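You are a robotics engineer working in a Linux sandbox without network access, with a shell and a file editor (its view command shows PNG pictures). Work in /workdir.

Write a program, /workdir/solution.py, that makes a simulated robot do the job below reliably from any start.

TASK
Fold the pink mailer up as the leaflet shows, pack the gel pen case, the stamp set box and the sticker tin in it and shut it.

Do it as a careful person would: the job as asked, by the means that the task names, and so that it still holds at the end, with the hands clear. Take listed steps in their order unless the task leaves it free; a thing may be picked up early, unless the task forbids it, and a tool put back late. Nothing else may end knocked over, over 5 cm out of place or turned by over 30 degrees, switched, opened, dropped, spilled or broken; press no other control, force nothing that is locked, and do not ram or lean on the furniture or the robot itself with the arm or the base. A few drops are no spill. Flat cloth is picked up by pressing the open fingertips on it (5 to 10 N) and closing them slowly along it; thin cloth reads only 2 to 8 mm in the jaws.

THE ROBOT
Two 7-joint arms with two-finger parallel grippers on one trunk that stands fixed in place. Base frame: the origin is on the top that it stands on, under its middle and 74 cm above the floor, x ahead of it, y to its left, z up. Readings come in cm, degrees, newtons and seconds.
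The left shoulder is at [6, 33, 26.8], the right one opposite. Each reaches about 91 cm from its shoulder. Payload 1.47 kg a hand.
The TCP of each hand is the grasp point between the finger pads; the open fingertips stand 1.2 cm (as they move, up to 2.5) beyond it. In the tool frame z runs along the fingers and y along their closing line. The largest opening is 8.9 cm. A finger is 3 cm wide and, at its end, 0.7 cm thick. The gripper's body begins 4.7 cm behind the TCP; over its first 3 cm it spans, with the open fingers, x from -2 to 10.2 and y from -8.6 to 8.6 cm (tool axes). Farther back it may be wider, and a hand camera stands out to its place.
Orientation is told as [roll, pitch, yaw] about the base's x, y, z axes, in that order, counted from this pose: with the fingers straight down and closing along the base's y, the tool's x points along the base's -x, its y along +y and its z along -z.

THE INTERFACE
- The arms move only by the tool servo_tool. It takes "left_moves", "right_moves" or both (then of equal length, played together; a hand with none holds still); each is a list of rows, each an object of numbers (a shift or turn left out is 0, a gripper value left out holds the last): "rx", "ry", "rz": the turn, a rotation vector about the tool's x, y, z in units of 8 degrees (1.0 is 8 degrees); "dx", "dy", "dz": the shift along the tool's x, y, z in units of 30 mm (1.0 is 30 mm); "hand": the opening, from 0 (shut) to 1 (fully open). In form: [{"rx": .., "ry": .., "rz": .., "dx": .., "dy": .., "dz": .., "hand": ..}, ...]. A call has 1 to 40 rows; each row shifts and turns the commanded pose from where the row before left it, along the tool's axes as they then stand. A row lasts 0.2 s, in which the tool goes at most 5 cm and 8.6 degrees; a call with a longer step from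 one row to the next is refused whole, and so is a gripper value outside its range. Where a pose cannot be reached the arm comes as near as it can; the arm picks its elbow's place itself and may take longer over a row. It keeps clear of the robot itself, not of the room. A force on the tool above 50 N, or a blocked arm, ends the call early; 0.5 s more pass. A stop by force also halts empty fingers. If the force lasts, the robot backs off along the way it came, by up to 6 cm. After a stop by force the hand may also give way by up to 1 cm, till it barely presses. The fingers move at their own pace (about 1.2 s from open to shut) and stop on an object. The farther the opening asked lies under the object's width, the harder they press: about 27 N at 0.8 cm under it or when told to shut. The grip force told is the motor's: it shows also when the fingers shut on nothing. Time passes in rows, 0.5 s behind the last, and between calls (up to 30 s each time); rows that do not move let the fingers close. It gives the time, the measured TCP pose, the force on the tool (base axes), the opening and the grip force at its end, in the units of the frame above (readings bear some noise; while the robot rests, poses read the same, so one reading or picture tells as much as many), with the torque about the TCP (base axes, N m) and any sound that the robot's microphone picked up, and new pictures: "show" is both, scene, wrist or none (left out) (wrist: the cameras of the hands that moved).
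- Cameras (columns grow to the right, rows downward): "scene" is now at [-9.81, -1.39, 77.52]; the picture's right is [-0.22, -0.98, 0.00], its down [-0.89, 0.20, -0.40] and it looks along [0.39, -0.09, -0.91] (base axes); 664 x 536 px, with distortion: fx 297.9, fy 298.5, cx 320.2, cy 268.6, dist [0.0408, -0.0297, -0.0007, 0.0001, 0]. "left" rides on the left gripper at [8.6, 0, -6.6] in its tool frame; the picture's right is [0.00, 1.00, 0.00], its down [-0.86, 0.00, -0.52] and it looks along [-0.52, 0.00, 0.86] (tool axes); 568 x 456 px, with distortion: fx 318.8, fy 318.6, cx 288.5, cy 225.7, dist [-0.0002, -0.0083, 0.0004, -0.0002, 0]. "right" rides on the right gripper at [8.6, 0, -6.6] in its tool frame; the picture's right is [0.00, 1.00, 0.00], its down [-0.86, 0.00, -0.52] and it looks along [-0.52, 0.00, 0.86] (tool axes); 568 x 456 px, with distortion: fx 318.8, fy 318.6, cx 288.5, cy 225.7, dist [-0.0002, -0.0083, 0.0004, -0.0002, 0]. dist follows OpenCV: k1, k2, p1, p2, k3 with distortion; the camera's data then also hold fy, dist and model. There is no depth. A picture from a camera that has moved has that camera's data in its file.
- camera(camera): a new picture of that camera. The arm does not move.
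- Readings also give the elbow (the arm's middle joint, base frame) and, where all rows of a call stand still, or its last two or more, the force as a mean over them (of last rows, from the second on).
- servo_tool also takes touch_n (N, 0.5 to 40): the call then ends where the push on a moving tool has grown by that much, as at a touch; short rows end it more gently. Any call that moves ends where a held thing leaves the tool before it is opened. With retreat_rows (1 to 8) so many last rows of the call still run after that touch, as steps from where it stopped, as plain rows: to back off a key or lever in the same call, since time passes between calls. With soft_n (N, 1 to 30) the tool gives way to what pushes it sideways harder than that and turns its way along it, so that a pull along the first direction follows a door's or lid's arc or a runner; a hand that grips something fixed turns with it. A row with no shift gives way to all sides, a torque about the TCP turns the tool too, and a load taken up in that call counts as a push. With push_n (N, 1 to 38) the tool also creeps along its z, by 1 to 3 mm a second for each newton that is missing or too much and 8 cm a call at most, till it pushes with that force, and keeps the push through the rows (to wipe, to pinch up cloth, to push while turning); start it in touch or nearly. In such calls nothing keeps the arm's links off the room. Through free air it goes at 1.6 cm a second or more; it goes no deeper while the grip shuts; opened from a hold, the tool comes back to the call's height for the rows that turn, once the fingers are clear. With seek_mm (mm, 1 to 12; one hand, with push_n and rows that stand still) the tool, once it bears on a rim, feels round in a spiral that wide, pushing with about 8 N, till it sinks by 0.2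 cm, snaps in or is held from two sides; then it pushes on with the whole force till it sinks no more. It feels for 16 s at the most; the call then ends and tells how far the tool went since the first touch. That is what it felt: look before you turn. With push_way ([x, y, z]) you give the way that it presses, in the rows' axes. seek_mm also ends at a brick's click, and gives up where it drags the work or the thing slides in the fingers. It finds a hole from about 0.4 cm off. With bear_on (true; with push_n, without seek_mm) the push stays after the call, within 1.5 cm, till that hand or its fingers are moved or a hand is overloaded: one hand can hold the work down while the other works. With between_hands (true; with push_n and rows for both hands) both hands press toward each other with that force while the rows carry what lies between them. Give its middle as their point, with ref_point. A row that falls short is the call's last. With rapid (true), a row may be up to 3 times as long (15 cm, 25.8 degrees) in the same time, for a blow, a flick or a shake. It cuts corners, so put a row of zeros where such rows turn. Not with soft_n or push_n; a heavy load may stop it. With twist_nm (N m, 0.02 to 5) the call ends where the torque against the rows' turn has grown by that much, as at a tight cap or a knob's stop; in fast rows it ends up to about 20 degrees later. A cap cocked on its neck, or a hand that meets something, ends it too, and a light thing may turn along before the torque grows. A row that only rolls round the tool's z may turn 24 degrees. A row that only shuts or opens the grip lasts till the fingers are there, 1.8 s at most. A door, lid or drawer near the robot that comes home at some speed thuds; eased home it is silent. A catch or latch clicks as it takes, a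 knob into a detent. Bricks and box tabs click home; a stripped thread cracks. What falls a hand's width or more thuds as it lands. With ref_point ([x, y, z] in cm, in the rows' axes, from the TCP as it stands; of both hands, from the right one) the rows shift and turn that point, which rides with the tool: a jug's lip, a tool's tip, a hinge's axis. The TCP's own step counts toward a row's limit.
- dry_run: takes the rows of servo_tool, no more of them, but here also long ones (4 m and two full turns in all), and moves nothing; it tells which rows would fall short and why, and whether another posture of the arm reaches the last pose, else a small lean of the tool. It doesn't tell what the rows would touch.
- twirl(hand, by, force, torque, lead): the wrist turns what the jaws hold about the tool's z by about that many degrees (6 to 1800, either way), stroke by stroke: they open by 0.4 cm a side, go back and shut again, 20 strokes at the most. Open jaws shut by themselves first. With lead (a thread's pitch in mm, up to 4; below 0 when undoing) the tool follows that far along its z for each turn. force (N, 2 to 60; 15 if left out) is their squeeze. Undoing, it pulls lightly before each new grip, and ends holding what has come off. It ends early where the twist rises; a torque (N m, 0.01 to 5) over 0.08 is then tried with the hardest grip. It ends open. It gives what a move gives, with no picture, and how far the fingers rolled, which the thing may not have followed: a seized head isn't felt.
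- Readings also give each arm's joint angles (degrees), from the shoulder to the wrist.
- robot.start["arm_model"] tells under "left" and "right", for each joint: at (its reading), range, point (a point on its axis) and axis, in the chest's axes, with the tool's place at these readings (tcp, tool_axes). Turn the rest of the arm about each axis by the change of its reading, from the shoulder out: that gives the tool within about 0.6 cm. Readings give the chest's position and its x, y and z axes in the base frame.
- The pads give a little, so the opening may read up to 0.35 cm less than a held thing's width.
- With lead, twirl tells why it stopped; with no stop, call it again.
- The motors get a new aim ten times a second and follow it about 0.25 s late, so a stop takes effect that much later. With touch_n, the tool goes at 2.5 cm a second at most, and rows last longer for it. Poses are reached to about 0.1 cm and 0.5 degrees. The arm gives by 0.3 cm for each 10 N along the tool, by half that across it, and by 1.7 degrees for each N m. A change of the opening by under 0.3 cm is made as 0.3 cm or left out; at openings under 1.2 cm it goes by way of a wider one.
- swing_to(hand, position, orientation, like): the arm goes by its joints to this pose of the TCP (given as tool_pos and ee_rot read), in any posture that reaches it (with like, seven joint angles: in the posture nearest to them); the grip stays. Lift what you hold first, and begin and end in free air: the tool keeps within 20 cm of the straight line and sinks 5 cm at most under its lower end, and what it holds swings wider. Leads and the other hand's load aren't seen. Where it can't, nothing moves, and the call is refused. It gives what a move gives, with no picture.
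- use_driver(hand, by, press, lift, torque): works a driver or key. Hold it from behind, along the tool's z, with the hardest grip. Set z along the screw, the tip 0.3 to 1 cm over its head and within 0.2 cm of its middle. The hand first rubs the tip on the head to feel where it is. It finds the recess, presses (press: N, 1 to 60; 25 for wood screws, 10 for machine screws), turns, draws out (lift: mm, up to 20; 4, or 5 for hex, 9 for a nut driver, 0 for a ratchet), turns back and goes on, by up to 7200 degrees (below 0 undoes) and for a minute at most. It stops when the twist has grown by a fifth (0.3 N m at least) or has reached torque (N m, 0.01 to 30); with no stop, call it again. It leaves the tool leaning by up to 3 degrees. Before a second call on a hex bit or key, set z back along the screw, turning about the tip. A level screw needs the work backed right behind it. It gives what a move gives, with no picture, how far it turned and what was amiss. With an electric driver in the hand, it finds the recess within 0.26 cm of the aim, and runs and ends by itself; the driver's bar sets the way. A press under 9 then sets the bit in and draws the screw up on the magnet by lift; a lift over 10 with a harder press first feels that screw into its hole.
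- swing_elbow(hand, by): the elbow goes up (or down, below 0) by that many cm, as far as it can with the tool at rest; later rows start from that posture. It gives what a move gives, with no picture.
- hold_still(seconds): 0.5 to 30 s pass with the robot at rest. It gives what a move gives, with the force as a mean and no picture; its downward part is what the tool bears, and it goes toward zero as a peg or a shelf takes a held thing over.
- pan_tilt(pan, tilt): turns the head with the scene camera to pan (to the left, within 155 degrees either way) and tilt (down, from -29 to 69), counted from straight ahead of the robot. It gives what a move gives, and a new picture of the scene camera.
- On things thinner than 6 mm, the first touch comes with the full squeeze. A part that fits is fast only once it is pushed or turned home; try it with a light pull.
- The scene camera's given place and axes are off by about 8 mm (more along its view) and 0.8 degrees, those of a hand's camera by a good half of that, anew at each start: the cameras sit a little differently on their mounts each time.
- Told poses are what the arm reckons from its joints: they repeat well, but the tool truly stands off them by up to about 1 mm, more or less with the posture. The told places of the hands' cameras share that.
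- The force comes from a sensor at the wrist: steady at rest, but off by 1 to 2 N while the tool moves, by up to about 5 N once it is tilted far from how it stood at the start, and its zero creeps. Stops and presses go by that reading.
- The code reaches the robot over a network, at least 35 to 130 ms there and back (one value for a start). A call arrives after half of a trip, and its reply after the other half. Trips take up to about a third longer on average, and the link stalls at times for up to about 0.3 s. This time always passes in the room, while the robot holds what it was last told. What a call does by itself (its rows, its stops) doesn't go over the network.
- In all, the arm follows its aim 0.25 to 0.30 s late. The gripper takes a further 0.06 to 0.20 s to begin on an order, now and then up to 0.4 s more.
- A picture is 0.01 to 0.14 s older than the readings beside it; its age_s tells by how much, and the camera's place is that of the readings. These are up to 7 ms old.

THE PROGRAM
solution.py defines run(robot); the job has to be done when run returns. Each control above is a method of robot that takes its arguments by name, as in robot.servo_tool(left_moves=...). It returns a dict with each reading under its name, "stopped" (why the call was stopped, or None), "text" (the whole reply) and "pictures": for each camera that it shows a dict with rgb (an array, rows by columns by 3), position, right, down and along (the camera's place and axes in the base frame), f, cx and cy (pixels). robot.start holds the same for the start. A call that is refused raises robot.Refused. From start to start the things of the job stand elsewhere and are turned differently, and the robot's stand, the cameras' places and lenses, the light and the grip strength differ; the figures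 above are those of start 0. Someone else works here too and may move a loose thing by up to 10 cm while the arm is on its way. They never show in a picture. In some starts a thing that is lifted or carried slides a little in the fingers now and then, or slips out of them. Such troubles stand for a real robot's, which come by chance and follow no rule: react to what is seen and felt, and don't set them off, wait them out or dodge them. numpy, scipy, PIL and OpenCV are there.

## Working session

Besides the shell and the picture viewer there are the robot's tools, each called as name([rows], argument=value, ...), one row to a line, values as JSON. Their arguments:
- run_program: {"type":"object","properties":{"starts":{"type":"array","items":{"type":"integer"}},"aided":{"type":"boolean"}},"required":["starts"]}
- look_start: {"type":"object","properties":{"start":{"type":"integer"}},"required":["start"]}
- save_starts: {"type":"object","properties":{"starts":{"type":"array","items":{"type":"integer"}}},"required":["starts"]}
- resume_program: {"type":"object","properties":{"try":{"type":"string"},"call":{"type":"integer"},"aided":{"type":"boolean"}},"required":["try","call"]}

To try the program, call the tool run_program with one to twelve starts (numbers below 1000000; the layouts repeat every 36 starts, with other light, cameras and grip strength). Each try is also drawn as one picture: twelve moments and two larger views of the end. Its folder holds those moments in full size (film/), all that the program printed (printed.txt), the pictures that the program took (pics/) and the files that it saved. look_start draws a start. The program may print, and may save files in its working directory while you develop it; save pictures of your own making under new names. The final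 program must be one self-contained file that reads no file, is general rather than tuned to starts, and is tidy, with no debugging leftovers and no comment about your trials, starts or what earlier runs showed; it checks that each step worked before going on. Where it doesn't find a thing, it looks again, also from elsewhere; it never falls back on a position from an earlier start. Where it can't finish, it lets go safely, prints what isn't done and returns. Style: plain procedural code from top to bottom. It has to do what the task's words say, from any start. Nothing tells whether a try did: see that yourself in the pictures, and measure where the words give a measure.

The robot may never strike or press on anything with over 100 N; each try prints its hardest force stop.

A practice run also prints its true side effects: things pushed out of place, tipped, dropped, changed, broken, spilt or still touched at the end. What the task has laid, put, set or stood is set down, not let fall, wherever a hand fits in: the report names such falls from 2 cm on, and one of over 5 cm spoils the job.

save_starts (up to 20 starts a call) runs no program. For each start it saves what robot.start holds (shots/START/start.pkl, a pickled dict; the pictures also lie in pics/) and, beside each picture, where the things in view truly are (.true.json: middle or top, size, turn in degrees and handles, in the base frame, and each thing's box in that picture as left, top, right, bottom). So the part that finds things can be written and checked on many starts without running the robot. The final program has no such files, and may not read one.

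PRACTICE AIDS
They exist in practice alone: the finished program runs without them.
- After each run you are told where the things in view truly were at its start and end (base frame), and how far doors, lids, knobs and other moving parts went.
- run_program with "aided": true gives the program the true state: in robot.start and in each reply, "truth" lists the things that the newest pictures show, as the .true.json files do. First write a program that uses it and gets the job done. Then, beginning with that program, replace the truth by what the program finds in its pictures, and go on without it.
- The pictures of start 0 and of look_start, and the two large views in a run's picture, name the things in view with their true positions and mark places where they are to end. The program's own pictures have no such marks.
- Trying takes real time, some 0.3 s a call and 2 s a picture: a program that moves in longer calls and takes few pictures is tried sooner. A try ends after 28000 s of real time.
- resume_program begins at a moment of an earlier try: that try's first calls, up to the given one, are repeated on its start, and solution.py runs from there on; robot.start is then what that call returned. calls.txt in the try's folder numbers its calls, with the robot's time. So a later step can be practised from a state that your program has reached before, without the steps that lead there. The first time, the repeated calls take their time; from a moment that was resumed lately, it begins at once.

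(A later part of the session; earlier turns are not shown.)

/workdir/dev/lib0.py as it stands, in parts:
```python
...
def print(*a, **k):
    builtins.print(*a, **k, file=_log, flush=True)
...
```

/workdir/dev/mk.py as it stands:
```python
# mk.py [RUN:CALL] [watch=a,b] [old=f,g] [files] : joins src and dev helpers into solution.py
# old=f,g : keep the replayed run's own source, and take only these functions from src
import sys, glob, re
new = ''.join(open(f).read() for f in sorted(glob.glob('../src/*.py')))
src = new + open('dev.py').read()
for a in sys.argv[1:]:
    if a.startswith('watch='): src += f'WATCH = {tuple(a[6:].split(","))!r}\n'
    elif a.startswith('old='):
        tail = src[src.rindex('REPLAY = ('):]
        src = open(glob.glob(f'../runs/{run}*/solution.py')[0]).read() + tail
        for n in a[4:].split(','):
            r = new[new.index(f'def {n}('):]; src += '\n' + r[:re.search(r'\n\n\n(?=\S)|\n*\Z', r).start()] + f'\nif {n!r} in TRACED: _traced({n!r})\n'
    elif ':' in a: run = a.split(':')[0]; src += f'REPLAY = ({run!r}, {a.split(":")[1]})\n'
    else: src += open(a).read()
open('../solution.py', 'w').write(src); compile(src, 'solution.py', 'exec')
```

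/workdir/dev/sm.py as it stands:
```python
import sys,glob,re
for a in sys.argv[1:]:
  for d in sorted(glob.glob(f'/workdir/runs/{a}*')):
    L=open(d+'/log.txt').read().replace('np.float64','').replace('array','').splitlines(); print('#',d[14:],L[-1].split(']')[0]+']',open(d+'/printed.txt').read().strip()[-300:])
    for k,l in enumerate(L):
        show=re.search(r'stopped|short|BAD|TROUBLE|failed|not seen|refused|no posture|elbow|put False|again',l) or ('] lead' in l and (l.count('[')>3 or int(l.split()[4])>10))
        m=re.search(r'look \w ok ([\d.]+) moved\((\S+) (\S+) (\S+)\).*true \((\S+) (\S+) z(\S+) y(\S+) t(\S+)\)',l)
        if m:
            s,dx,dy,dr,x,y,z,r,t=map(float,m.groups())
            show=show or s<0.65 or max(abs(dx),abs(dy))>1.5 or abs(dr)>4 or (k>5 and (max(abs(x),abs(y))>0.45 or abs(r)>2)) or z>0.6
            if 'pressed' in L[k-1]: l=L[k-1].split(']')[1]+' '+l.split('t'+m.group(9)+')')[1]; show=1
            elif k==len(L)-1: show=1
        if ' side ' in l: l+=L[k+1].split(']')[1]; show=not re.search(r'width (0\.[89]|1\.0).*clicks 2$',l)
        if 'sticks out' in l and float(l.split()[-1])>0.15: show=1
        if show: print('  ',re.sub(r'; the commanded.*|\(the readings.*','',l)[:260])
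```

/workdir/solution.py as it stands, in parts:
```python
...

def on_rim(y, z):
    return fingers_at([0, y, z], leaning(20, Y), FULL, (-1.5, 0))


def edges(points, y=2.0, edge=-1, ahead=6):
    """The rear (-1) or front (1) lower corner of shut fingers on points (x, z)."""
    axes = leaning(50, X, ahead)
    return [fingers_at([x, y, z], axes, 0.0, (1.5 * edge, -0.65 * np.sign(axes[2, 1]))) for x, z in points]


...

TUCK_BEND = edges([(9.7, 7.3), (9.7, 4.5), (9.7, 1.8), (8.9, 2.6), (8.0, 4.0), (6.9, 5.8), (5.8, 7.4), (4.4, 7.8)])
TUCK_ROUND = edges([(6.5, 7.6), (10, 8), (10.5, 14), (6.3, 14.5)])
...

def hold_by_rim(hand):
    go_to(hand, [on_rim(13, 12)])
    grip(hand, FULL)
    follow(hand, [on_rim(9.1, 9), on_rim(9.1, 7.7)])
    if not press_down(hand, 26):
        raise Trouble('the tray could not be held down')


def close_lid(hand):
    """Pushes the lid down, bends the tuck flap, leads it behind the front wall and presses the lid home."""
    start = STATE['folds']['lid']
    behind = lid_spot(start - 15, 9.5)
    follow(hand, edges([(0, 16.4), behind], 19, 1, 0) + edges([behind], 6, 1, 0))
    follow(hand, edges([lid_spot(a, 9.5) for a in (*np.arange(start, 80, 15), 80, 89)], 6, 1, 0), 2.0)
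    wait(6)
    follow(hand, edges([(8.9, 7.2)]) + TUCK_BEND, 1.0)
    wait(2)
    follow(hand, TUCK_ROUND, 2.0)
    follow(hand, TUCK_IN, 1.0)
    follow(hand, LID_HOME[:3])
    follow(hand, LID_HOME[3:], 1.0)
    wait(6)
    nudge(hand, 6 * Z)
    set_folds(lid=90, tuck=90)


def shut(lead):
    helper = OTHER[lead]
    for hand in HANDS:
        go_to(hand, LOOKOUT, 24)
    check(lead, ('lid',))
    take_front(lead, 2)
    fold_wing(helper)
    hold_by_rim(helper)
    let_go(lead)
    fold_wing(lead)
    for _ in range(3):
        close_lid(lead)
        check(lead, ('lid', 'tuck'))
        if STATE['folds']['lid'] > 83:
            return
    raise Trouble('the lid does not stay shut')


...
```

run_program(starts=[2,8,1,4], aided=true)

```text
start 2: the program ran to its end; ended at 478 s after 252 calls; force stops 0; side effects: none; picture: runs/069_start2/film.png
truly, at the start (base frame, cm): pink mailer middle [29.5, -10.8, 0.2], turned 125.0 degrees; gel pen case middle [21.9, 25.5, 1.4], turned 91.0 degrees; pink mailer inside top [29.2, -11.0, 0.3], turned 125.0 degrees; stamp set box middle [30.4, 25.7, 1.5], turned 91.0 degrees; sticker tin middle [38.9, 25.8, 1.4], turned 91.0 degrees; pink mailer left front ear middle [43.7, -15.3, 0.2], turned to -0.0 degrees (shut 90.0, open 0.0); pink mailer front wall middle [37.0, -5.6, 0.2], turned to 0.0 degrees (shut 90.0, open 0.0); pink mailer left outer wall middle [37.0, -21.4, 0.2], turned to -0.0 degrees (shut 90.0, open 0.0); pink mailer left wall top middle [39.1, -24.4, 0.2], turned to 0.0 degrees (shut 90.0, open 0.0); pink mailer left inner wall middle [41.2, -27.4, 0.2], turned to 0.0 degrees (shut 90.0, open 0.0); order board middle [30.4, 25.7, 0.3], turned 91.0 degrees; pink mailer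 right front ear middle [30.1, 4.0, 0.2], turned to -0.0 degrees (shut 90.0, open 0.0); burnisher middle [41.5, 54.0, 1.2], turned 94.0 degrees; pink mailer left back ear middle [29.0, -25.6, 0.2], turned to 0.0 degrees (shut 90.0, open 0.0); pink mailer back wall middle [22.1, -16.1, 0.2], turned to -0.0 degrees (shut 90.0, open 0.0); pink mailer right outer wall middle [22.1, -0.2, 0.2], turned to -0.0 degrees (shut 90.0, open 0.0)
truly, at the end (base frame, cm): pink mailer middle [38.5, -11.6, 0.2], turned 83.0 degrees; gel pen case middle [39.0, -11.8, 1.1], turned 81.0 degrees; stamp set box middle [38.8, -11.6, 2.8], turned 83.0 degrees; sticker tin middle [38.4, -11.4, 4.4], turned -97.0 degrees; pink mailer right lid wing middle [39.8, -3.5, 8.0], turned to 95.4 degrees (shut 90.0, open 0.0); pink mailer tuck flap middle [44.9, -12.4, 12.6], turned to 45.7 degrees (shut 90.0, open 0.0); pink mailer right wall top middle [39.6, -2.4, 6.9], turned to 88.1 degrees (shut 90.0, open 0.0); pink mailer lid middle [37.4, -11.5, 10.0], turned to 54.5 degrees (shut 90.0, open 0.0); pink mailer left lid wing middle [37.9, -19.6, 8.0], turned to 99.3 degrees (shut 90.0, open 0.0); pink mailer right outer wall middle [39.6, -2.1, 3.5], turned to 89.6 degrees (shut 90.0, open 0.0); pink mailer right inner wall middle [39.5, -2.8, 3.6], turned to 91.3 degrees (shut 90.0, open 0.0); pink mailer left wall top middle [37.4, -20.8, 6.9], turned to 86.4 degrees (shut 90.0, open 0.0); pink mailer right front ear middle [42.7, -2.8, 3.3], turned to 89.9 degrees (shut 90.0, open 0.0); pink mailer left outer wall middle [37.3, -21.1, 3.5], turned to 89.6 degrees (shut 90.0, open 0.0); pink mailer left inner wall middle [37.4, -20.4, 3.6], turned to 93.0 degrees (shut 90.0, open 0.0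); pink mailer front wall middle [44.1, -12.3, 3.5], turned to 90.9 degrees (shut 90.0, open 0.0)
truly, parts that move: pink mailer left front ear turns from 90 (shut) to 0 (open) degrees: -0 at the start, -0 to 159.4 on the way, 89.5 at the end; pink mailer front wall turns from 90 (shut) to 0 (open) degrees: 0 at the start, -41.9 to 91.1 on the way, 90.9 at the end; pink mailer left outer wall turns from 90 (shut) to 0 (open) degrees: -0 at the start, -1.5 to 90.4 on the way, 89.6 at the end; pink mailer left wall top turns from 90 (shut) to 0 (open) degrees: 0 at the start, 0 to 89.8 on the way, 86.4 at the end; pink mailer left inner wall turns from 90 (shut) to 0 (open) degrees: 0 at the start, 0 to 109.9 on the way, 93 at the end; pink mailer right front ear turns from 90 (shut) to 0 (open) degrees: -0 at the start, -0 to 164.7 on the way, 89.9 at the end; pink mailer left back ear turns from 90 (shut) to 0 (open) degrees: 0 at the start, -0.2 to 159.2 on the way, 89.5 at the end; pink mailer back wall turns from 90 (shut) to 0 (open) degrees: -0 at the start, -0 to 136.8 on the way, 91 at the end
  return _methods._mean(a, axis=axis, dtype=dtype,
  ret = ret.dtype.type(ret / rcount)
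Done: the mailer is folded, packed and shut.

start 8: the program ran to its end; ended at 446 s after 240 calls; force stops 0; side effects: none; picture: runs/069_start8/film.png
truly, at the start (base frame, cm): pink mailer middle [29.1, -21.7, 0.2], turned 73.0 degrees; gel pen case middle [24.7, 10.6, 1.4], turned 154.0 degrees; pink mailer inside top [28.8, -21.6, 0.3], turned 73.0 degrees; stamp set box middle [28.4, 18.3, 1.5], turned 154.0 degrees; sticker tin middle [32.1, 25.9, 1.4], turned 154.0 degrees; order board middle [28.4, 18.3, 0.3], turned 154.0 degrees; pink mailer right inner wall middle [35.0, -2.4, 0.2], turned to 0.0 degrees (shut 90.0, open 0.0); pink mailer right wall top middle [34.0, -5.8, 0.2], turned to 0.0 degrees (shut 90.0, open 0.0); pink mailer front wall middle [37.8, -24.4, 0.2], turned to 0.0 degrees (shut 90.0, open 0.0); pink mailer right front ear middle [41.1, -13.1, 0.2], turned to -0.0 degrees (shut 90.0, open 0.0); pink mailer right outer wall middle [32.9, -9.3, 0.2], turned to -0.0 degrees (shut 90.0, open 0.0); pink mailer back wall middle [20.4, -19.1, 0.2], turned to -0.0 degrees (shut 90.0, open 0.0); pink mailer right back ear middle [24.0, -7.8, 0.2], turned to 0.0 degrees (shut 90.0, open 0.0); pink mailer left front ear middle [34.3, -35.6, 0.2], turned to -0.0 degrees (shut 90.0, open 0.0); pink mailer left outer wall middle [25.4, -34.1, 0.2], turned to -0.0 degrees (shut 90.0, open 0.0); pink mailer left back ear middle [17.1, -30.4, 0.2], turned to 0.0 degrees (shut 90.0, open 0.0)
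truly, at the end (base frame, cm): pink mailer middle [39.3, -16.4, 0.2], turned 85.0 degrees; gel pen case middle [40.0, -16.3, 1.1], turned 84.0 degrees; stamp set box middle [39.6, -16.5, 2.8], turned 85.0 degrees; sticker tin middle [39.5, -16.4, 4.4], turned 85.0 degrees; pink mailer right lid wing middle [40.4, -8.2, 8.0], turned to 94.4 degrees (shut 90.0, open 0.0); pink mailer tuck flap middle [45.8, -17.0, 12.6], turned to 44.7 degrees (shut 90.0, open 0.0); pink mailer right wall top middle [40.1, -7.2, 6.9], turned to 84.3 degrees (shut 90.0, open 0.0); pink mailer lid middle [38.3, -16.3, 10.0], turned to 54.6 degrees (shut 90.0, open 0.0); pink mailer left lid wing middle [38.9, -24.5, 8.0], turned to 99.3 degrees (shut 90.0, open 0.0); pink mailer left wall top middle [38.4, -25.7, 6.9], turned to 84.3 degrees (shut 90.0, open 0.0); pink mailer right inner wall middle [40.1, -7.6, 3.6], turned to 95.1 degrees (shut 90.0, open 0.0); pink mailer right outer wall middle [40.2, -6.9, 3.5], turned to 89.6 degrees (shut 90.0, open 0.0); pink mailer right front ear middle [43.3, -7.5, 3.3], turned to 89.5 degrees (shut 90.0, open 0.0); pink mailer left outer wall middle [38.4, -26.0, 3.5], turned to 89.6 degrees (shut 90.0, open 0.0); pink mailer left inner wall middle [38.5, -25.3, 3.6], turned to 95.1 degrees (shut 90.0, open 0.0); pink mailer front wall middle [45.0, -16.9, 3.5], turned to 90.7 degrees (shut 90.0, open 0.0)
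truly, parts that move: pink mailer right inner wall turns from 90 (shut) to 0 (open) degrees: 0 at the start, 0 to 109.4 on the way, 95.1 at the end; pink mailer right wall top turns from 90 (shut) to 0 (open) degrees: 0 at the start, 0 to 84.3 on the way, 84.3 at the end; pink mailer front wall turns from 90 (shut) to 0 (open) degrees: 0 at the start, -43.3 to 91.2 on the way, 90.7 at the end; pink mailer right front ear turns from 90 (shut) to 0 (open) degrees: -0 at the start, -0 to 164.4 on the way, 89.5 at the end; pink mailer right outer wall turns from 90 (shut) to 0 (open) degrees: -0 at the start, -0.7 to 90.4 on the way, 89.6 at the end; pink mailer back wall turns from 90 (shut) to 0 (open) degrees: -0 at the start, -0 to 137 on the way, 90.9 at the end; pink mailer right back ear turns from 90 (shut) to 0 (open) degrees: 0 at the start, 0 to 159.5 on the way, 89.5 at the end; pink mailer left front ear turns from 90 (shut) to 0 (open) degrees: -0 at the start, -0 to 159.8 on the way, 89.5 at the end
Done: the mailer is folded, packed and shut.

start 1: the program ran to its end; ended at 445 s after 241 calls; force stops 0; side effects: none; picture: runs/069_start1/film.png
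truly, at the start (base frame, cm): pink mailer middle [34.3, -18.9, 0.2], turned 84.0 degrees; gel pen case middle [21.3, 22.8, 1.4], turned 74.0 degrees; pink mailer inside top [33.9, -18.9, 0.3], turned 84.0 degrees; stamp set box middle [29.5, 20.4, 1.5], turned 74.0 degrees; sticker tin middle [37.6, 18.1, 1.4], turned 74.0 degrees; pink mailer front wall middle [43.3, -19.9, 0.2], turned to 0.0 degrees (shut 90.0, open 0.0); order board middle [29.5, 20.4, 0.3], turned 74.0 degrees; pink mailer right front ear middle [44.5, -8.2, 0.2], turned to -0.0 degrees (shut 90.0, open 0.0); pink mailer left front ear middle [41.9, -31.6, 0.2], turned to -0.0 degrees (shut 90.0, open 0.0); pink mailer right inner wall middle [36.6, 1.2, 0.2], turned to 0.0 degrees (shut 90.0, open 0.0); pink mailer right outer wall middle [35.8, -6.0, 0.2], turned to -0.0 degrees (shut 90.0, open 0.0); pink mailer left outer wall middle [32.8, -31.8, 0.2], turned to -0.0 degrees (shut 90.0, open 0.0); pink mailer right wall top middle [36.2, -2.4, 0.2], turned to 0.0 degrees (shut 90.0, open 0.0); pink mailer back wall middle [25.2, -17.9, 0.2], turned to -0.0 degrees (shut 90.0, open 0.0); pink mailer left wall top middle [32.4, -35.4, 0.2], turned to 0.0 degrees (shut 90.0, open 0.0); pink mailer right back ear middle [26.7, -6.2, 0.2], turned to 0.0 degrees (shut 90.0, open 0.0)
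truly, at the end (base frame, cm): pink mailer middle [39.7, -19.5, 0.2], turned 88.0 degrees; gel pen case middle [40.6, -19.6, 1.1], turned 87.0 degrees; stamp set box middle [40.2, -19.6, 2.8], turned 88.0 degrees; sticker tin middle [40.0, -19.6, 4.4], turned 88.0 degrees; pink mailer right lid wing middle [40.4, -11.3, 8.0], turned to 95.5 degrees (shut 90.0, open 0.0); pink mailer right wall top middle [40.1, -10.2, 6.9], turned to 86.4 degrees (shut 90.0, open 0.0); pink mailer tuck flap middle [46.3, -19.7, 12.6], turned to 43.8 degrees (shut 90.0, open 0.0); pink mailer lid middle [38.7, -19.4, 10.0], turned to 54.7 degrees (shut 90.0, open 0.0); pink mailer left lid wing middle [39.8, -27.7, 8.0], turned to 95.2 degrees (shut 90.0, open 0.0); pink mailer right inner wall middle [40.0, -10.6, 3.6], turned to 93.0 degrees (shut 90.0, open 0.0); pink mailer right outer wall middle [40.1, -9.9, 3.5], turned to 89.6 degrees (shut 90.0, open 0.0); pink mailer left wall top middle [39.4, -28.7, 6.9], turned to 83.7 degrees (shut 90.0, open 0.0); pink mailer right front ear middle [43.2, -10.4, 3.3], turned to 89.9 degrees (shut 90.0, open 0.0); pink mailer left outer wall middle [39.4, -29.1, 3.5], turned to 89.6 degrees (shut 90.0, open 0.0); pink mailer left inner wall middle [39.4, -28.4, 3.6], turned to 95.7 degrees (shut 90.0, open 0.0); pink mailer back wall middle [34.0, -19.3, 3.5], turned to 91.0 degrees (shut 90.0, open 0.0)
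truly, parts that move: pink mailer front wall turns from 90 (shut) to 0 (open) degrees: 0 at the start, -43.4 to 91.2 on the way, 90.9 at the end; pink mailer right front ear turns from 90 (shut) to 0 (open) degrees: -0 at the start, -0 to 164.9 on the way, 89.9 at the end; pink mailer left front ear turns from 90 (shut) to 0 (open) degrees: -0 at the start, -0 to 161.3 on the way, 89.5 at the end; pink mailer right inner wall turns from 90 (shut) to 0 (open) degrees: 0 at the start, 0 to 109.3 on the way, 93 at the end; pink mailer right outer wall turns from 90 (shut) to 0 (open) degrees: -0 at the start, -0.6 to 90.4 on the way, 89.6 at the end; pink mailer left outer wall turns from 90 (shut) to 0 (open) degrees: -0 at the start, -1.6 to 90.3 on the way, 89.6 at the end; pink mailer right wall top turns from 90 (shut) to 0 (open) degrees: 0 at the start, 0 to 86.8 on the way, 86.4 at the end; pink mailer back wall turns from 90 (shut) to 0 (open) degrees: -0 at the start, -0 to 137.1 on the way, 91 at the end
  return _methods._mean(a, axis=axis, dtype=dtype,
  ret = ret.dtype.type(ret / rcount)
Done: the mailer is folded, packed and shut.

start 4: the program ran to its end; ended at 352 s after 207 calls; force stops 0; side effects: none; picture: runs/069_start4/film.png
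truly, at the start (base frame, cm): pink mailer middle [26.1, -29.5, 0.2], turned 94.0 degrees; gel pen case middle [18.4, 18.7, 1.4], turned 37.0 degrees; pink mailer inside top [25.7, -29.6, 0.3], turned 94.0 degrees; stamp set box middle [23.5, 11.9, 1.5], turned 37.0 degrees; sticker tin middle [28.5, 5.0, 1.4], turned 37.0 degrees; pink mailer left front ear middle [35.9, -40.6, 0.2], turned to -0.0 degrees (shut 90.0, open 0.0); pink mailer left inner wall middle [27.6, -49.7, 0.2], turned to 0.0 degrees (shut 90.0, open 0.0); pink mailer left outer wall middle [27.1, -42.5, 0.2], turned to -0.0 degrees (shut 90.0, open 0.0); pink mailer front wall middle [35.1, -28.8, 0.2], turned to 0.0 degrees (shut 90.0, open 0.0); pink mailer right front ear middle [34.1, -17.1, 0.2], turned to -0.0 degrees (shut 90.0, open 0.0); pink mailer back wall middle [17.0, -30.2, 0.2], turned to -0.0 degrees (shut 90.0, open 0.0); pink mailer right outer wall middle [25.1, -16.6, 0.2], turned to -0.0 degrees (shut 90.0, open 0.0); order board middle [23.5, 11.9, 0.3], turned 37.0 degrees
truly, at the end (base frame, cm): pink mailer middle [41.6, -22.2, 0.2], turned 86.0 degrees; gel pen case middle [43.3, -21.6, 1.1], turned 83.0 degrees; pink mailer inside top [41.2, -22.2, 0.3], turned 86.0 degrees; stamp set box middle [23.5, 11.9, 1.5], turned 37.0 degrees; sticker tin middle [28.5, 5.0, 1.4], turned 37.0 degrees; pink mailer tuck flap middle [31.0, -21.5, 20.2], turned to 0.0 degrees (shut 90.0, open 0.0); pink mailer lid middle [33.9, -21.7, 12.1], turned to -18.4 degrees (shut 90.0, open 0.0); pink mailer right lid wing middle [34.6, -10.8, 12.2], turned to 1.0 degrees (shut 90.0, open 0.0); pink mailer left lid wing middle [33.2, -32.6, 12.1], turned to 1.0 degrees (shut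 90.0, open 0.0); pink mailer right wall top middle [42.2, -13.0, 6.9], turned to 84.1 degrees (shut 90.0, open 0.0); pink mailer left wall top middle [41.0, -31.5, 6.9], turned to 80.5 degrees (shut 90.0, open 0.0); pink mailer front wall middle [47.4, -22.6, 3.5], turned to 88.9 degrees (shut 90.0, open 0.0); pink mailer back wall middle [35.8, -21.8, 3.5], turned to 88.9 degrees (shut 90.0, open 0.0); pink mailer right inner wall middle [42.2, -13.3, 3.6], turned to 95.2 degrees (shut 90.0, open 0.0); pink mailer right front ear middle [45.5, -13.2, 3.4], turned to 89.5 degrees (shut 90.0, open 0.0); pink mailer right outer wall middle [42.2, -12.6, 3.5], turned to 89.6 degrees (shut 90.0, open 0.0)
truly, parts that move: pink mailer left front ear turns from 90 (shut) to 0 (open) degrees: -0 at the start, -0 to 158.8 on the way, 89.5 at the end; pink mailer left inner wall turns from 90 (shut) to 0 (open) degrees: 0 at the start, 0 to 110 on the way, 98.8 at the end; pink mailer left outer wall turns from 90 (shut) to 0 (open) degrees: -0 at the start, -1.5 to 90.3 on the way, 89.6 at the end; pink mailer front wall turns from 90 (shut) to 0 (open) degrees: 0 at the start, -45.2 to 90.5 on the way, 88.9 at the end; pink mailer right front ear turns from 90 (shut) to 0 (open) degrees: -0 at the start, -0 to 164.7 on the way, 89.5 at the end; pink mailer back wall turns from 90 (shut) to 0 (open) degrees: -0 at the start, -0.1 to 137.4 on the way, 88.9 at the end; pink mailer right outer wall turns from 90 (shut) to 0 (open) degrees: -0 at the start, -1.3 to 90.4 on the way, 89.6 at the end; pink mailer left wall top turns from 90 (shut) to 0 (open) degrees: 0 at the start, 0 to 83.3 on the way, 80.5 at the end
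Not done: packing it, shutting it; the gel pen case could not be packed.
```

```bash
cd /workdir/dev; python3 sm.py 069
```

```text
# 069_start1 [443s c239] ds._mean(a, axis=axis, dtype=dtype,
numpy/_core/_methods.py:144: RuntimeWarning: invalid value encountered in scalar divide
  ret = ret.dtype.type(ret / rcount)
Done: the mailer is folded, packed and shut.
      pressed 10 0.0 1.07 
   [443s c239] stopped: stopped in row 3 (left hand): the held thing left the tool
# 069_start2 [476s c250] ds._mean(a, axis=axis, dtype=dtype,
numpy/_core/_methods.py:144: RuntimeWarning: invalid value encountered in scalar divide
  ret = ret.dtype.type(ret / rcount)
Done: the mailer is folded, packed and shut.
      pressed 10 -0.02 0.99 
   [314s c169] stopped: stopped in row 5 (right hand): the held thing left the tool
   [314s c169]   pick failed [0. 0. 0.]
   [476s c250] stopped: stopped in row 3 (left hand): the held thing left the tool
# 069_start4 [349s c205] Not done: packing it, shutting it; the gel pen case could not be packed.
      pressed 13 0.08 0.94 
   [317s c171]   pick failed [ 1. -2. 14.]
   [325s c179]   pick failed [ 1. -0. 13.]
   [332s c187]   pick failed [-0. -1. 16.]
   [339s c195]   pick failed [ 1. -1. 14.]
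   [347s c203]   pick failed [ 0. -1. 16.]
   [349s c205] TROUBLE the gel pen case could not be packed
# 069_start8 [444s c238] Done: the mailer is folded, packed and shut.
      pressed 12 0.06 1.07 
   [444s c238] stopped: stopped in row 3 (left hand): the held thing left the tool
```

```bash
cd /workdir; sed -n '/== shut/,$p' runs/069_start8/log.txt; sed -n '/== shut/,$p' runs/055_start5/log.txt | tail -12; sed -n '/== pack_item/,+12p' runs/069_start4/log.txt; cat src/d_sight.py
```

```text
[339s c193] == shut right
[349s c197] look r ok 0.91 moved(0.2 -0.1 -0) lid=-25 | true (-0.1 -0.1 z0.2 y0 t0) rt=85 lt=84 ri=94 li=95
[358s c202] == fold_wing left
[359s c204] look l ok 0.97 moved(0.1 0.0 1) lid=-21 | true (-0.1 -0.1 z0.2 y-1 t0) ri=94 rt=85 li=95 lt=84
[372s c209] look l ok 0.97 moved(0.1 -0.1 -0) lid=-21 | true (-0.1 -0.1 z0.2 y-0 t0) ri=95 rt=85 li=95 lt=84
[372s c209]   sticks out 10 0.0
[384s c217] == fold_wing right
[388s c219] look r ok 0.94 moved(0.0 -0.1 0) lid=-25 | true (-0.0 0.0 z0.2 y-0 t0) lt=84 li=95 lid=-21
[400s c224] look r ok 0.94 moved(0.3 -0.1 1) lid=-25 | true (-0.1 -0.0 z0.2 y0 t0) lt=84 li=95 lid=-22
[400s c224]   sticks out 17 0.0
[400s c224] == close_lid right
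[442s c237] look r ok 0.77 moved(-0.0 -0.1 -1) lid=90 tuck=90 | true (-0.2 0.1 z0.2 y1 t0) lt=84 li=95 lid=55 tuck=45
[444s c238] stopped: stopped in row 3 (left hand): the held thing left the tool; the commanded pose is now the measured one
[424s c229] == shut right
[436s c233] look r ok 0.87 moved(0.3 -0.2 -0) lid=-22 | true (-0.1 0.1 z0.2 y-0 t0)
[446s c240] look l ok 0.99 moved(0.2 0.2 0) lid=-22 | true (-0.2 -0.1 z0.2 y-0 t0)
[446s c240] == fold_wing left
[460s c245] look l ok 0.95 moved(0.0 0.0 -0) lid=-19 lw=97 | true (-0.2 -0.1 z0.2 y-0 t0)
[478s c256] look r ok 0.85 moved(-0.1 -0.3 -0) lid=-18 | true (-0.2 0.1 z0.2 y-0 t0) lid=-18
[478s c256] == fold_wing right
[491s c261] look r ok 0.86 moved(0.1 -0.1 0) lid=-25 rw=97 | true (-0.2 0.0 z0.2 y-1 t0) lid=-11 rw=100
[536s c275] look r ok 0.96 moved(-0.2 -0.2 -1) lid=90 | true (-0.2 0.1 z0.2 y-0 t0) lid=92
[275s c148] == pack_item gel pen case
[275s c148]   with right
[283s c149]   cross low 0
[288s c151]   item fit 0.76 off 0.1 true at (0.0 -0.1 z1.4 y1 t0)
[290s c153]   item fit 0.75 off 0.2 true at (-0.1 0.1 z1.4 y1 t0)
[297s c158]   cross low 0
[306s c161]   put True 3.93 [-0. -1.  6.]
[309s c163]   cross low 0
[310s c165] look r ok 0.68 moved(-0.5 -0.9 3) | true (0.0 -0.2 z0.2 y0 t0) lt=86 rt=82
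[310s c165]   item fit 0.76 off 0.3 true at (-0.2 0.2 z1.1 y0 t0)
[310s c165]   in box [ 1.3  0.8 87.1]
[310s c165]   with right
[310s c165]   cross low 0
# ---------------------------------------------------------------- seeing

POST = np.array([(-7, 0, z, 5.0) for z in range(0, 45, 4)])
MOUNT_DOUBT = np.array([0.4, 0.4, 0.7, 0.45, 0.45, 0.45])


def take_picture(hand):
    picture = dict(STATE['robot'].camera(camera=hand)['pictures'][hand], hand=hand)
    picture['balls'] = np.vstack([robot_balls(h) for h in HANDS] + [POST])
    return prepared(picture)


def prepared(picture):
    """The picture with its tints (red and blue against green), its pinkness and the part that the robot leaves free."""
    rgb = cv2.GaussianBlur(picture['rgb'].astype(np.float32), (0, 0), 0.7)
    logs = np.log(rgb + 10)
    red, blue = logs[..., 0] - logs[..., 1], logs[..., 2] - logs[..., 1]
    pink = np.clip(np.minimum(red + blue, 2 * (red - blue)), 0, 0.6) * np.clip((rgb[..., 0] - 30) / 35, 0, 1)
    free = np.ones(pink.shape, np.uint8)
    balls = picture['balls']
    depths = apply(inverse(camera_pose(picture)), balls[:, :3])[:, 2]
    for pixel, radius, depth in zip(project(picture, balls[:, :3]), balls[:, 3], depths):
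        if depth > 2 * radius:
            cv2.circle(free, tuple(int(c) for c in pixel), int(picture['f'] * radius / depth), 0, -1)
    return dict(picture, red=red, blue=blue, light=rgb.mean(-1), pink=pink, free=free.astype(np.float32))


def camera_pose(picture, mount=None):
    """The camera's pose: as told, and corrected for the way it sits on its mount."""
    mount = STATE['mount'][picture['hand']] if mount is None else mount
    told = pose(picture['position'], np.column_stack([picture['right'], picture['down'], picture['along']]))
    return told @ pose(mount[:3], Rotation.from_rotvec(mount[3:], degrees=True).as_matrix())


def project(picture, points, mount=None):
    p = apply(inverse(camera_pose(picture, mount)), points)
    x, y = np.moveaxis(p[..., :2] / np.maximum(p[..., 2:], 0.5), -1, 0)
    k1, k2, p1, p2, k3 = picture['dist']
    r2 = np.minimum(x * x + y * y, 2.0)
    gain = 1 + r2 * (k1 + r2 * (k2 + r2 * k3))
    near = r2 < 2.0
    return np.stack([picture['cx'] + picture['f'] * (x * gain + near * (2 * p1 * x * y + p2 * (r2 + 2 * x * x))),
                     picture['cy'] + picture['fy'] * (y * gain + near * (2 * p2 * x * y + p1 * (r2 + 2 * y * y)))], -1)


def sample(image, pixels):
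    pixels = np.clip(pixels, -100, 2000).astype(np.float32)
    return cv2.remap(image, pixels[..., 0], pixels[..., 1], cv2.INTER_LINEAR)


def plane(corner, size, cell, z):
    """The points of a level grid; rows run along x and columns along y."""
    x, y = np.meshgrid(*[c + np.arange(0, s, cell) for c, s in zip(corner, size)], indexing='ij')
    return np.stack([x, y, np.full_like(x, z, float)], -1)


def stencil(outlines, yaw, cell, reach):
    """A mask of outlines turned by an angle, with their origin in its middle."""
    half = int(reach / cell)
    mask = np.zeros((2 * half + 1,) * 2, np.uint8)
    for corners in outlines:
        corners = np.asarray(corners, float)[:, :2] @ turn(Z, yaw)[:2, :2].T / cell + half
        cv2.fillPoly(mask, [np.round(corners[:, ::-1] * 16).astype(np.int32)], 255, cv2.LINE_AA, 4)
    return mask.astype(np.float32) / 255


def correlate(grid, mask):
    return cv2.filter2D(grid.astype(np.float32), -1, mask, borderType=cv2.BORDER_CONSTANT)


def list_rim_points():
    """Points along the panels' edges: the panel's number, the point and one a little outside it."""
    rows = []
    for number, panel in enumerate(PANELS.values()):
        corners = np.array(panel[3], float)
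        for a, b in zip(corners, np.roll(corners, -1, 0)):
            out = unit([b[1] - a[1], a[0] - b[0]])
            out *= np.sign(out @ (a + b - 2 * corners.mean(0)))
            count = int(np.linalg.norm(b - a) / 0.6)
            along = unit(b - a)
            for share in (np.arange(count) + 0.5) / max(count, 1):
                p = a + share * (b - a)
                rows.append([number, *p, CARD / 2, *(p + 0.2 * along), CARD / 2, *(p + 0.2 * out), CARD / 2])
    rows = np.array(rows)
    return rows[:, 0].astype(int), rows[:, 1:].reshape(-1, 3, 3)


RIM_PANEL, RIM_POINTS = list_rim_points()


def rim_points(B, folds):
    poses = (B @ np.array(list(panel_poses(folds).values())))[RIM_PANEL]
    return np.einsum('nij,nkj->nki', poses[:, :3, :3], RIM_POINTS) + poses[:, None, :3, 3]


def silhouette(picture, B, folds, mount=None):
    mask = np.zeros(picture['pink'].shape, np.uint8)
    for name, T in panel_poses(folds).items():
        corners = project(picture, apply(B @ T, [(x, y, CARD / 2) for x, y in PANELS[name][3]]), mount)
        cv2.fillPoly(mask, [np.round(np.clip(corners, -2000, 2000) * 16).astype(np.int32)], 1, cv2.LINE_8, 4)
    return mask.astype(np.float32)


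def outline(picture, B, folds, mount=None):
    """The rim points that lie on the model's outline in a picture: their numbers, places, normals and pixels to the cm."""
    points = rim_points(B, folds)
    at, along, out = np.moveaxis(project(picture, points, mount), 1, 0)
    normal = (along - at)[:, ::-1] * [1, -1]
    normal /= np.linalg.norm(normal, axis=1, keepdims=True) + 1e-9
    normal *= np.sign(np.sum(normal * (out - at), 1, keepdims=True))
    scale = picture['f'] / np.linalg.norm(points[:, 0] - picture['position'], axis=1, keepdims=True)
    across = at[:, None] + normal[:, None] * (scale * [-0.5, 0.3, 0.55, 0.9])[..., None]
    inside = sample(silhouette(picture, B, folds, mount), across) > 0.5
    chosen = np.flatnonzero(inside[:, 0] & ~inside[:, 1:].any(1) & (sample(picture['free'], across).min(1) > 0.99))
    return chosen, at[chosen], normal[chosen], scale[chosen]


def match_edges(picture, B, folds, mount, reach):
    """Pairs the model's outline with pink edges up to a distance away.
    Gives the rim points' numbers, their normals, the edges' places in the picture, and how many were looked for."""
    chosen, at, normal, scale = outline(picture, B, folds, mount)
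    if not len(chosen):
        return chosen, normal, at, 0
    steps = np.arange(-int(reach * scale.max()) - 4, int(reach * scale.max()) + 5)
    line = at[:, None] + normal[:, None] * steps[:, None]
    profile = sample(picture['pink'], line)
    drop = (profile[:, :-4] + profile[:, 1:-3] - profile[:, 3:-1] - profile[:, 4:]) / 2
    steps = steps[2:-2]
    worth = np.minimum(drop, 0.2 + 0.2 * drop) * (1 - 0.5 * (steps / (reach * scale + 1)) ** 2) * (sample(picture['free'], line)[:, 2:-2] > 0.99)
    best = np.clip(np.argmax(worth, 1), 1, len(steps) - 2)
    rows = np.arange(len(best))
    before, peak, after = (drop[rows, best + k] for k in (-1, 0, 1))
    offset = steps[best] + np.clip(0.5 * (after - before) / np.maximum(2 * peak - before - after, 1e-3), -1.5, 1.5)
    good = (peak > 0.13) & (worth[rows, best] > 0.07)
    return chosen[good], normal[good], (at + normal * offset[:, None])[good], len(chosen)


def fit_mailer(pictures, B, folds, loose=(), calibrate=False, reaches=(2.0, 1.2, 0.7, 0.4, 0.3)):
    """Fits the mailer's pose, its loose creases and perhaps the cameras' mounts to the outline in pictures.
    Gives the pose, the creases' angles, the mounts and the share of the outline that agrees."""
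    count = 3 + len(loose)
    doubt = np.r_[3.0, 3.0, 10.0, [15.0] * len(loose), np.tile(MOUNT_DOUBT, 2 * calibrate)]
    values = np.r_[np.zeros(count), [m for hand in HANDS for m in STATE['mount'][hand]] * calibrate]

    def model(values):
        mounts = dict(zip(HANDS, values[count:].reshape(2, 6))) if calibrate else STATE['mount']
        return B @ flat_pose(*values[:3]), dict(folds, **{n: folds.get(n, 0) + v for n, v in zip(loose, values[3:])}), mounts

    def misses(values):
        now, angles, mounts = model(values)
        points = rim_points(now, angles)[:, 0]
        return np.concatenate([np.sum((project(p, points[chosen], mounts[p['hand']]) - edges) * normal, 1)
                               for p, (chosen, normal, edges, _) in zip(pictures, matches)])

    for reach in reaches:
        now, angles, mounts = model(values)
        matches = [match_edges(p, now, angles, mounts[p['hand']], reach) for p in pictures]
        for _ in range(3):
            miss = misses(values)
            J = np.array([misses(values + 0.01 * e) - miss for e in np.eye(len(values))]).T / 0.01
            weight = 0.4 / (1 + (miss / (4.0 * reach)) ** 2) ** 2
            values = values - np.linalg.solve(J.T * weight @ J + np.diag(doubt ** -2), J.T * weight @ miss + values / doubt ** 2)
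    looked = sum(m[3] for m in matches)
    return (*model(values), np.sum(np.abs(misses(values)) < 2.0) / max(looked, 40))


def search_mailer(picture, B, folds):
    """The pose near B at which the mailer's outline best parts pink from the rest of a picture."""
    chosen = outline(picture, B, folds)[0]
    if not len(chosen):
        return B
    points = rim_points(np.eye(4), folds)[chosen]
    frames = np.array([B @ flat_pose(x, y, yaw) for x in np.arange(-12, 13, 1.5) for y in np.arange(-12, 13, 1.5) for yaw in range(-42, 43, 7)])
    inner, outer = (sample(np.minimum(picture['pink'], 0.3), project(picture, carried(frames, points[:, 0] + k * (points[:, 2] - points[:, 0]))))
                    for k in (-5, 5))
    return frames[np.argmax(np.mean(inner - outer, 1))]


# ---------------------------------------------------------------- the map of the table

MAP_CORNER, MAP_SIZE = np.array([-20.0, -110.0]), (120, 220)
BLANK_OUTLINES = [panel[3] for panel in PANELS.values()]


def map_layers(pictures):
    """Per square centimetre of the table's plane: whether it is seen, pink, dark or of the table's colour."""
    grid = plane(MAP_CORNER - 0.25, MAP_SIZE, 0.5, 0.0)
    nearest = np.full(grid.shape[:2], np.inf)
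    layers = np.zeros(grid.shape[:2] + (4,), np.float32)
    for picture in pictures:
        pixels = project(picture, grid)
        red, blue, light, pink, free = (sample(picture[name], pixels) for name in ('red', 'blue', 'light', 'pink', 'free'))
        seen = free > 0.99
        bright = np.percentile(light[seen], 90)
        plain = seen & (light > 0.6 * bright) & (pink < 0.2)
        table = (np.hypot(red - np.median(red[plain]), 0.7 * (blue - np.median(blue[plain]))) < 0.11) & (light > 0.35 * bright)
        distance = np.where(seen, np.linalg.norm(grid - picture['position'], axis=-1), np.inf)
        layers[distance < nearest] = np.stack([seen, pink > 0.25, light < 0.3 * bright, table], -1)[distance < nearest]
        nearest = np.minimum(nearest, distance)
    return np.moveaxis(cv2.resize(layers, MAP_SIZE[::-1], interpolation=cv2.INTER_AREA), -1, 0)


def find_blank(pictures):
    """The flat blank's rough pose in the pictures, or None."""
    seen, pink, dark, table = map_layers(pictures)
    best = 0, None
    for yaw in range(-180, 180, 4):
        inner = stencil(BLANK_OUTLINES, yaw, 1.0, 35)
        around = cv2.dilate(inner, np.ones((5, 5))) - inner
        score = (correlate(pink - (seen - pink), inner) - correlate(pink, around)) / inner.sum()
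        cell = np.unravel_index(np.argmax(score), score.shape)
        if score[cell] > best[0]:
            best = score[cell], flat_pose(*(MAP_CORNER + cell), yaw)
    return best[1] if best[0] > 0.4 else None


# ---------------------------------------------------------------- the things to pack

# Their length, width and height, and their tint (red, blue) against the table.
ITEMS = {'gel pen case': ((13.5, 4.0, 1.6), (-0.75, 0.0)),
         'stamp set box': ((9.5, 4.8, 1.7), (0.0, -0.7)),
         'sticker tin': ((7.0, 4.5, 1.6), (0.1, 0.45))}
BOARD = 0.6


def oblong(length, width):
    return both_halves([(length / 2, width / 2), (-length / 2, width / 2)])


def find_item(picture, name, corner, size, cell, base=BOARD, yaws=range(0, 180, 6)):
    """Looks in a part of the table for an item's white label in its coloured rim. Gives how well it fits, and its pose."""
    (length, width, height), tint = ITEMS[name]
    pixels = project(picture, plane(corner, size, cell, base + height))
    red, blue, light, free = (sample(picture[layer], pixels) for layer in ('red', 'blue', 'light', 'free'))
    tints = np.stack([red - 0.11, blue + 0.16], -1)
    along, aside = tints @ unit(tint), np.abs(tints @ unit([-tint[1], tint[0]]))
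    colour = np.clip((along - 1.5 * np.maximum(aside - 0.12, 0)) / np.linalg.norm(tint), 0, 1) * free
    white = np.clip(1.3 - np.linalg.norm(tints, axis=-1) / np.linalg.norm(tint), 0, 1) * np.clip(light / 90, 0, 1) * free
    scores = []
    for yaw in yaws:
        whole, label, halo = (stencil([oblong(*s)], yaw, cell, length / 2 + 2) for s in (
            (length, width), (0.72 * length, 0.56 * width), (length + 3, width + 3)))
        rim, halo = (whole - label) / np.sum(whole - label), (halo - whole) / np.sum(halo - whole)
        label /= label.sum()
        scores.append(np.minimum(correlate(colour, rim - 0.6 * label - 0.4 * halo), correlate(white, label - 0.4 * rim)) * 0.5
                      + correlate(colour, rim - 0.6 * label - 0.4 * halo) * 0.5)
    scores = np.array(scores)
    k, i, j = np.unravel_index(np.argmax(scores), scores.shape)
    return scores[k, i, j], flat_pose(corner[0] + i * cell, corner[1] + j * cell, yaws[k], base)
```

```bash
cd /workdir; grep -B12 -m1 '== pack_item' runs/069_start4/log.txt; grep -h "in box\|look.*moved" runs/069_start[128]/log.txt | grep -B1 "in box" | grep -v '^--'; python3 - <<'EOF'
import re,difflib
a=open('/workdir/runs/055_start5/solution.py').read(); b=open('/workdir/solution.py').read()
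def g(s,n):
    r=s[s.index(n):]; return r[:re.search(r'\n\n\n(?=\S)',r).start()]
for n in ('def shut(','def hold_by_rim(','TUCK_BEND =','def edges(','def on_rim('):
    print('\n'.join(l for l in difflib.unified_diff(g(a,n).splitlines(),g(b,n).splitlines(),lineterm='',n=0)))
print('def close_lid' in a and g(a,'def close_lid'))
EOF
cd dev; python3 mk.py 069_start8:224 watch=close_lid
```

```text
[182s c95] look r ok 0.86 moved(-0.2 -0.0 -0) lid=-24 | true (-0.3 0.0 z0.2 y0 t0) lid=-19
[182s c95] == fold_ears right
[204s c102] look r ok 0.88 moved(0.0 -0.1 -0) lid=-22 | true (-0.3 0.2 z0.2 y1 t0) lid=-18
[204s c102] == roll_side right
[222s c109] side right width 0.96 clicks 0
[232s c118]   clicks 2
[232s c118] == take_side right
[244s c127] look l ok 0.77 moved(0.5 0.2 1) lid=-18 | true (-0.4 -0.2 z0.2 y-1 t1) ri=97 rt=83 lid=-18 lfe=87 lbe=87
[244s c127] == roll_side left
[259s c134] side left width 0.92 clicks 0
[271s c144]   clicks 2
[273s c146] look l ok 0.96 moved(0.0 -0.2 -0) lid=-17 | true (-0.4 -0.1 z0.2 y-0 t1) ri=97 rt=83 lid=-18 lt=86
[275s c148] == pack_item gel pen case
[290s c161] look r ok 0.85 moved(-0.8 0.1 1) | true (0.1 -0.2 z0.2 y-0 t0) rt=84
[290s c161]   in box [ 1.1 -0.1 88.6]
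[314s c177] look r ok 0.81 moved(-0.5 -0.0 -1) | true (0.0 -0.1 z0.2 y0 t0) rt=84
[314s c177]   in box [ 0.6 -0.1 90.4]
[336s c193] look r ok 0.80 moved(0.0 0.0 0) | true (0.0 -0.2 z0.2 y-0 t0) rt=84
[336s c193]   in box [ 0.3 -0.  88.9]
[301s c160] look r ok 0.84 moved(-0.3 0.1 2) | true (0.2 -0.0 z0.2 y1 t0)
[301s c160]   in box [ 0.7 -0.2 88.5]
[338s c187] look r ok 0.84 moved(-0.6 -0.1 -1) | true (0.2 -0.0 z0.2 y0 t0)
[338s c187]   in box [ 0.5  0.  89.2]
[370s c204] look l ok 0.67 moved(0.0 -0.2 0) | true (0.2 0.2 z0.2 y-0 t0)
[370s c204]   in box [ 0.1  0.3 88.8]
[292s c161] look r ok 0.88 moved(-0.8 0.0 1) | true (0.2 -0.1 z0.2 y-0 t0) lt=84 li=95 rt=85
[292s c161]   in box [ 0.8  0.2 89.9]
[316s c177] look r ok 0.86 moved(-0.4 -0.0 -0) | true (0.1 -0.2 z0.2 y0 t0) lt=84 li=95 rt=85
[316s c177]   in box [ 0.5 -0.  90.2]
[339s c193] look r ok 0.84 moved(-0.0 -0.0 0) | true (0.1 -0.2 z0.2 y0 t0) lt=84 rt=85 li=95
[339s c193]   in box [ 0.3  0.  90.1]
--- 
+++ 
@@ -7 +6,0 @@
-    check(helper, ('lid',))
@@ -9,5 +8 @@
-    check(helper, ('lid', helper + ' wing'))
-    go_to(helper, [on_rim(13, 12)])
-    grip(helper, FULL)
-    follow(helper, [on_rim(9.1, 9), on_rim(9.1, 7.7)])
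-    press_down(helper, 26)
+    hold_by_rim(helper)
@@ -15 +9,0 @@
-    check(lead, ('lid',))
@@ -17,18 +11,6 @@
-    check(lead, ('lid', lead + ' wing'))
-    start = STATE['folds']['lid']
-    behind = lid_spot(start - 12, 9.5)
-    follow(lead, edges([(0, 16.4), behind], 19, 1, 0) + edges([behind], 6, 1, 0))
-    follow(lead, edges([lid_spot(a, 9.5) for a in (*np.arange(start, 80, 15), 80, 89)], 6, 1, 0), 2.0)
-    wait(6)
-    follow(lead, edges([(8.9, 7.2)]) + TUCK_BEND, 1.0)
-    wait(2)
-    follow(lead, TUCK_ROUND, 2.0)
-    follow(lead, TUCK_IN, 1.0)
-    follow(lead, LID_HOME[:3])
-    follow(lead, LID_HOME[3:], 1.0)
-    wait(6)
-    nudge(lead, 6 * Z)
-    nudge(helper, 6 * Z)
-    set_folds(lid=90, tuck=90)
-    check(lead, ('lid',))
-    go_to(helper, LOOKOUT)
+    for _ in range(3):
+        close_lid(lead)
+        check(lead, ('lid', 'tuck'))
+        if STATE['folds']['lid'] > 83:
+            return
+    raise Trouble('the lid does not stay shut')Traceback (most recent call last):
  File "<stdin>", line 6, in <module>
  File "<stdin>", line 4, in g
ValueError: substring not found
```

resume_program(try="069_start8", call=224, aided=true)

```text
start 8: the program ran to its end; ended at 484 s after 88 calls; force stops 0; side effects: none; picture: runs/070_start8/film.png
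truly, at the start (base frame, cm): pink mailer middle [29.1, -21.7, 0.2], turned 73.0 degrees; gel pen case middle [24.7, 10.6, 1.4], turned 154.0 degrees; pink mailer inside top [28.8, -21.6, 0.3], turned 73.0 degrees; stamp set box middle [28.4, 18.3, 1.5], turned 154.0 degrees; sticker tin middle [32.1, 25.9, 1.4], turned 154.0 degrees; order board middle [28.4, 18.3, 0.3], turned 154.0 degrees; pink mailer right inner wall middle [35.0, -2.4, 0.2], turned to 0.0 degrees (shut 90.0, open 0.0); pink mailer right wall top middle [34.0, -5.8, 0.2], turned to 0.0 degrees (shut 90.0, open 0.0); pink mailer front wall middle [37.8, -24.4, 0.2], turned to 0.0 degrees (shut 90.0, open 0.0); pink mailer right front ear middle [41.1, -13.1, 0.2], turned to -0.0 degrees (shut 90.0, open 0.0); pink mailer right outer wall middle [32.9, -9.3, 0.2], turned to -0.0 degrees (shut 90.0, open 0.0); pink mailer back wall middle [20.4, -19.1, 0.2], turned to -0.0 degrees (shut 90.0, open 0.0); pink mailer right back ear middle [24.0, -7.8, 0.2], turned to 0.0 degrees (shut 90.0, open 0.0); pink mailer left front ear middle [34.3, -35.6, 0.2], turned to -0.0 degrees (shut 90.0, open 0.0); pink mailer left outer wall middle [25.4, -34.1, 0.2], turned to -0.0 degrees (shut 90.0, open 0.0); pink mailer left back ear middle [17.1, -30.4, 0.2], turned to 0.0 degrees (shut 90.0, open 0.0)
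truly, at the end (base frame, cm): pink mailer middle [39.3, -16.4, 0.2], turned 85.0 degrees; gel pen case middle [40.0, -16.3, 1.1], turned 84.0 degrees; stamp set box middle [39.7, -16.5, 2.8], turned 85.0 degrees; sticker tin middle [39.5, -16.4, 4.4], turned 85.0 degrees; pink mailer tuck flap middle [45.8, -17.0, 12.6], turned to 44.7 degrees (shut 90.0, open 0.0); pink mailer right wall top middle [40.2, -7.2, 6.9], turned to 84.4 degrees (shut 90.0, open 0.0); pink mailer lid middle [38.3, -16.3, 10.0], turned to 54.8 degrees (shut 90.0, open 0.0); pink mailer left lid wing middle [39.0, -24.5, 8.0], turned to 99.3 degrees (shut 90.0, open 0.0); pink mailer left wall top middle [38.5, -25.7, 6.9], turned to 84.3 degrees (shut 90.0, open 0.0); pink mailer right inner wall middle [40.1, -7.6, 3.6], turned to 95.0 degrees (shut 90.0, open 0.0); pink mailer right outer wall middle [40.2, -6.9, 3.5], turned to 89.6 degrees (shut 90.0, open 0.0); pink mailer right front ear middle [43.3, -7.5, 3.3], turned to 89.6 degrees (shut 90.0, open 0.0); pink mailer left outer wall middle [38.5, -26.0, 3.5], turned to 89.6 degrees (shut 90.0, open 0.0); pink mailer left inner wall middle [38.5, -25.3, 3.6], turned to 95.0 degrees (shut 90.0, open 0.0); pink mailer front wall middle [45.0, -17.0, 3.5], turned to 90.7 degrees (shut 90.0, open 0.0); pink mailer back wall middle [33.7, -15.9, 3.5], turned to 91.0 degrees (shut 90.0, open 0.0)
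truly, parts that move: pink mailer right inner wall turns from 90 (shut) to 0 (open) degrees: 0 at the start, 0 to 109.4 on the way, 95 at the end; pink mailer right wall top turns from 90 (shut) to 0 (open) degrees: 0 at the start, 0 to 84.4 on the way, 84.4 at the end; pink mailer front wall turns from 90 (shut) to 0 (open) degrees: 0 at the start, -43.3 to 91.2 on the way, 90.7 at the end; pink mailer right front ear turns from 90 (shut) to 0 (open) degrees: -0 at the start, -0 to 164.4 on the way, 89.6 at the end; pink mailer right outer wall turns from 90 (shut) to 0 (open) degrees: -0 at the start, -0.7 to 90.4 on the way, 89.6 at the end; pink mailer back wall turns from 90 (shut) to 0 (open) degrees: -0 at the start, -0 to 137 on the way, 91 at the end; pink mailer right back ear turns from 90 (shut) to 0 (open) degrees: 0 at the start, 0 to 159.5 on the way, 90.2 at the end; pink mailer left front ear turns from 90 (shut) to 0 (open) degrees: -0 at the start, -0 to 159.8 on the way, 89.5 at the end
Done: the mailer is folded, packed and shut.
```

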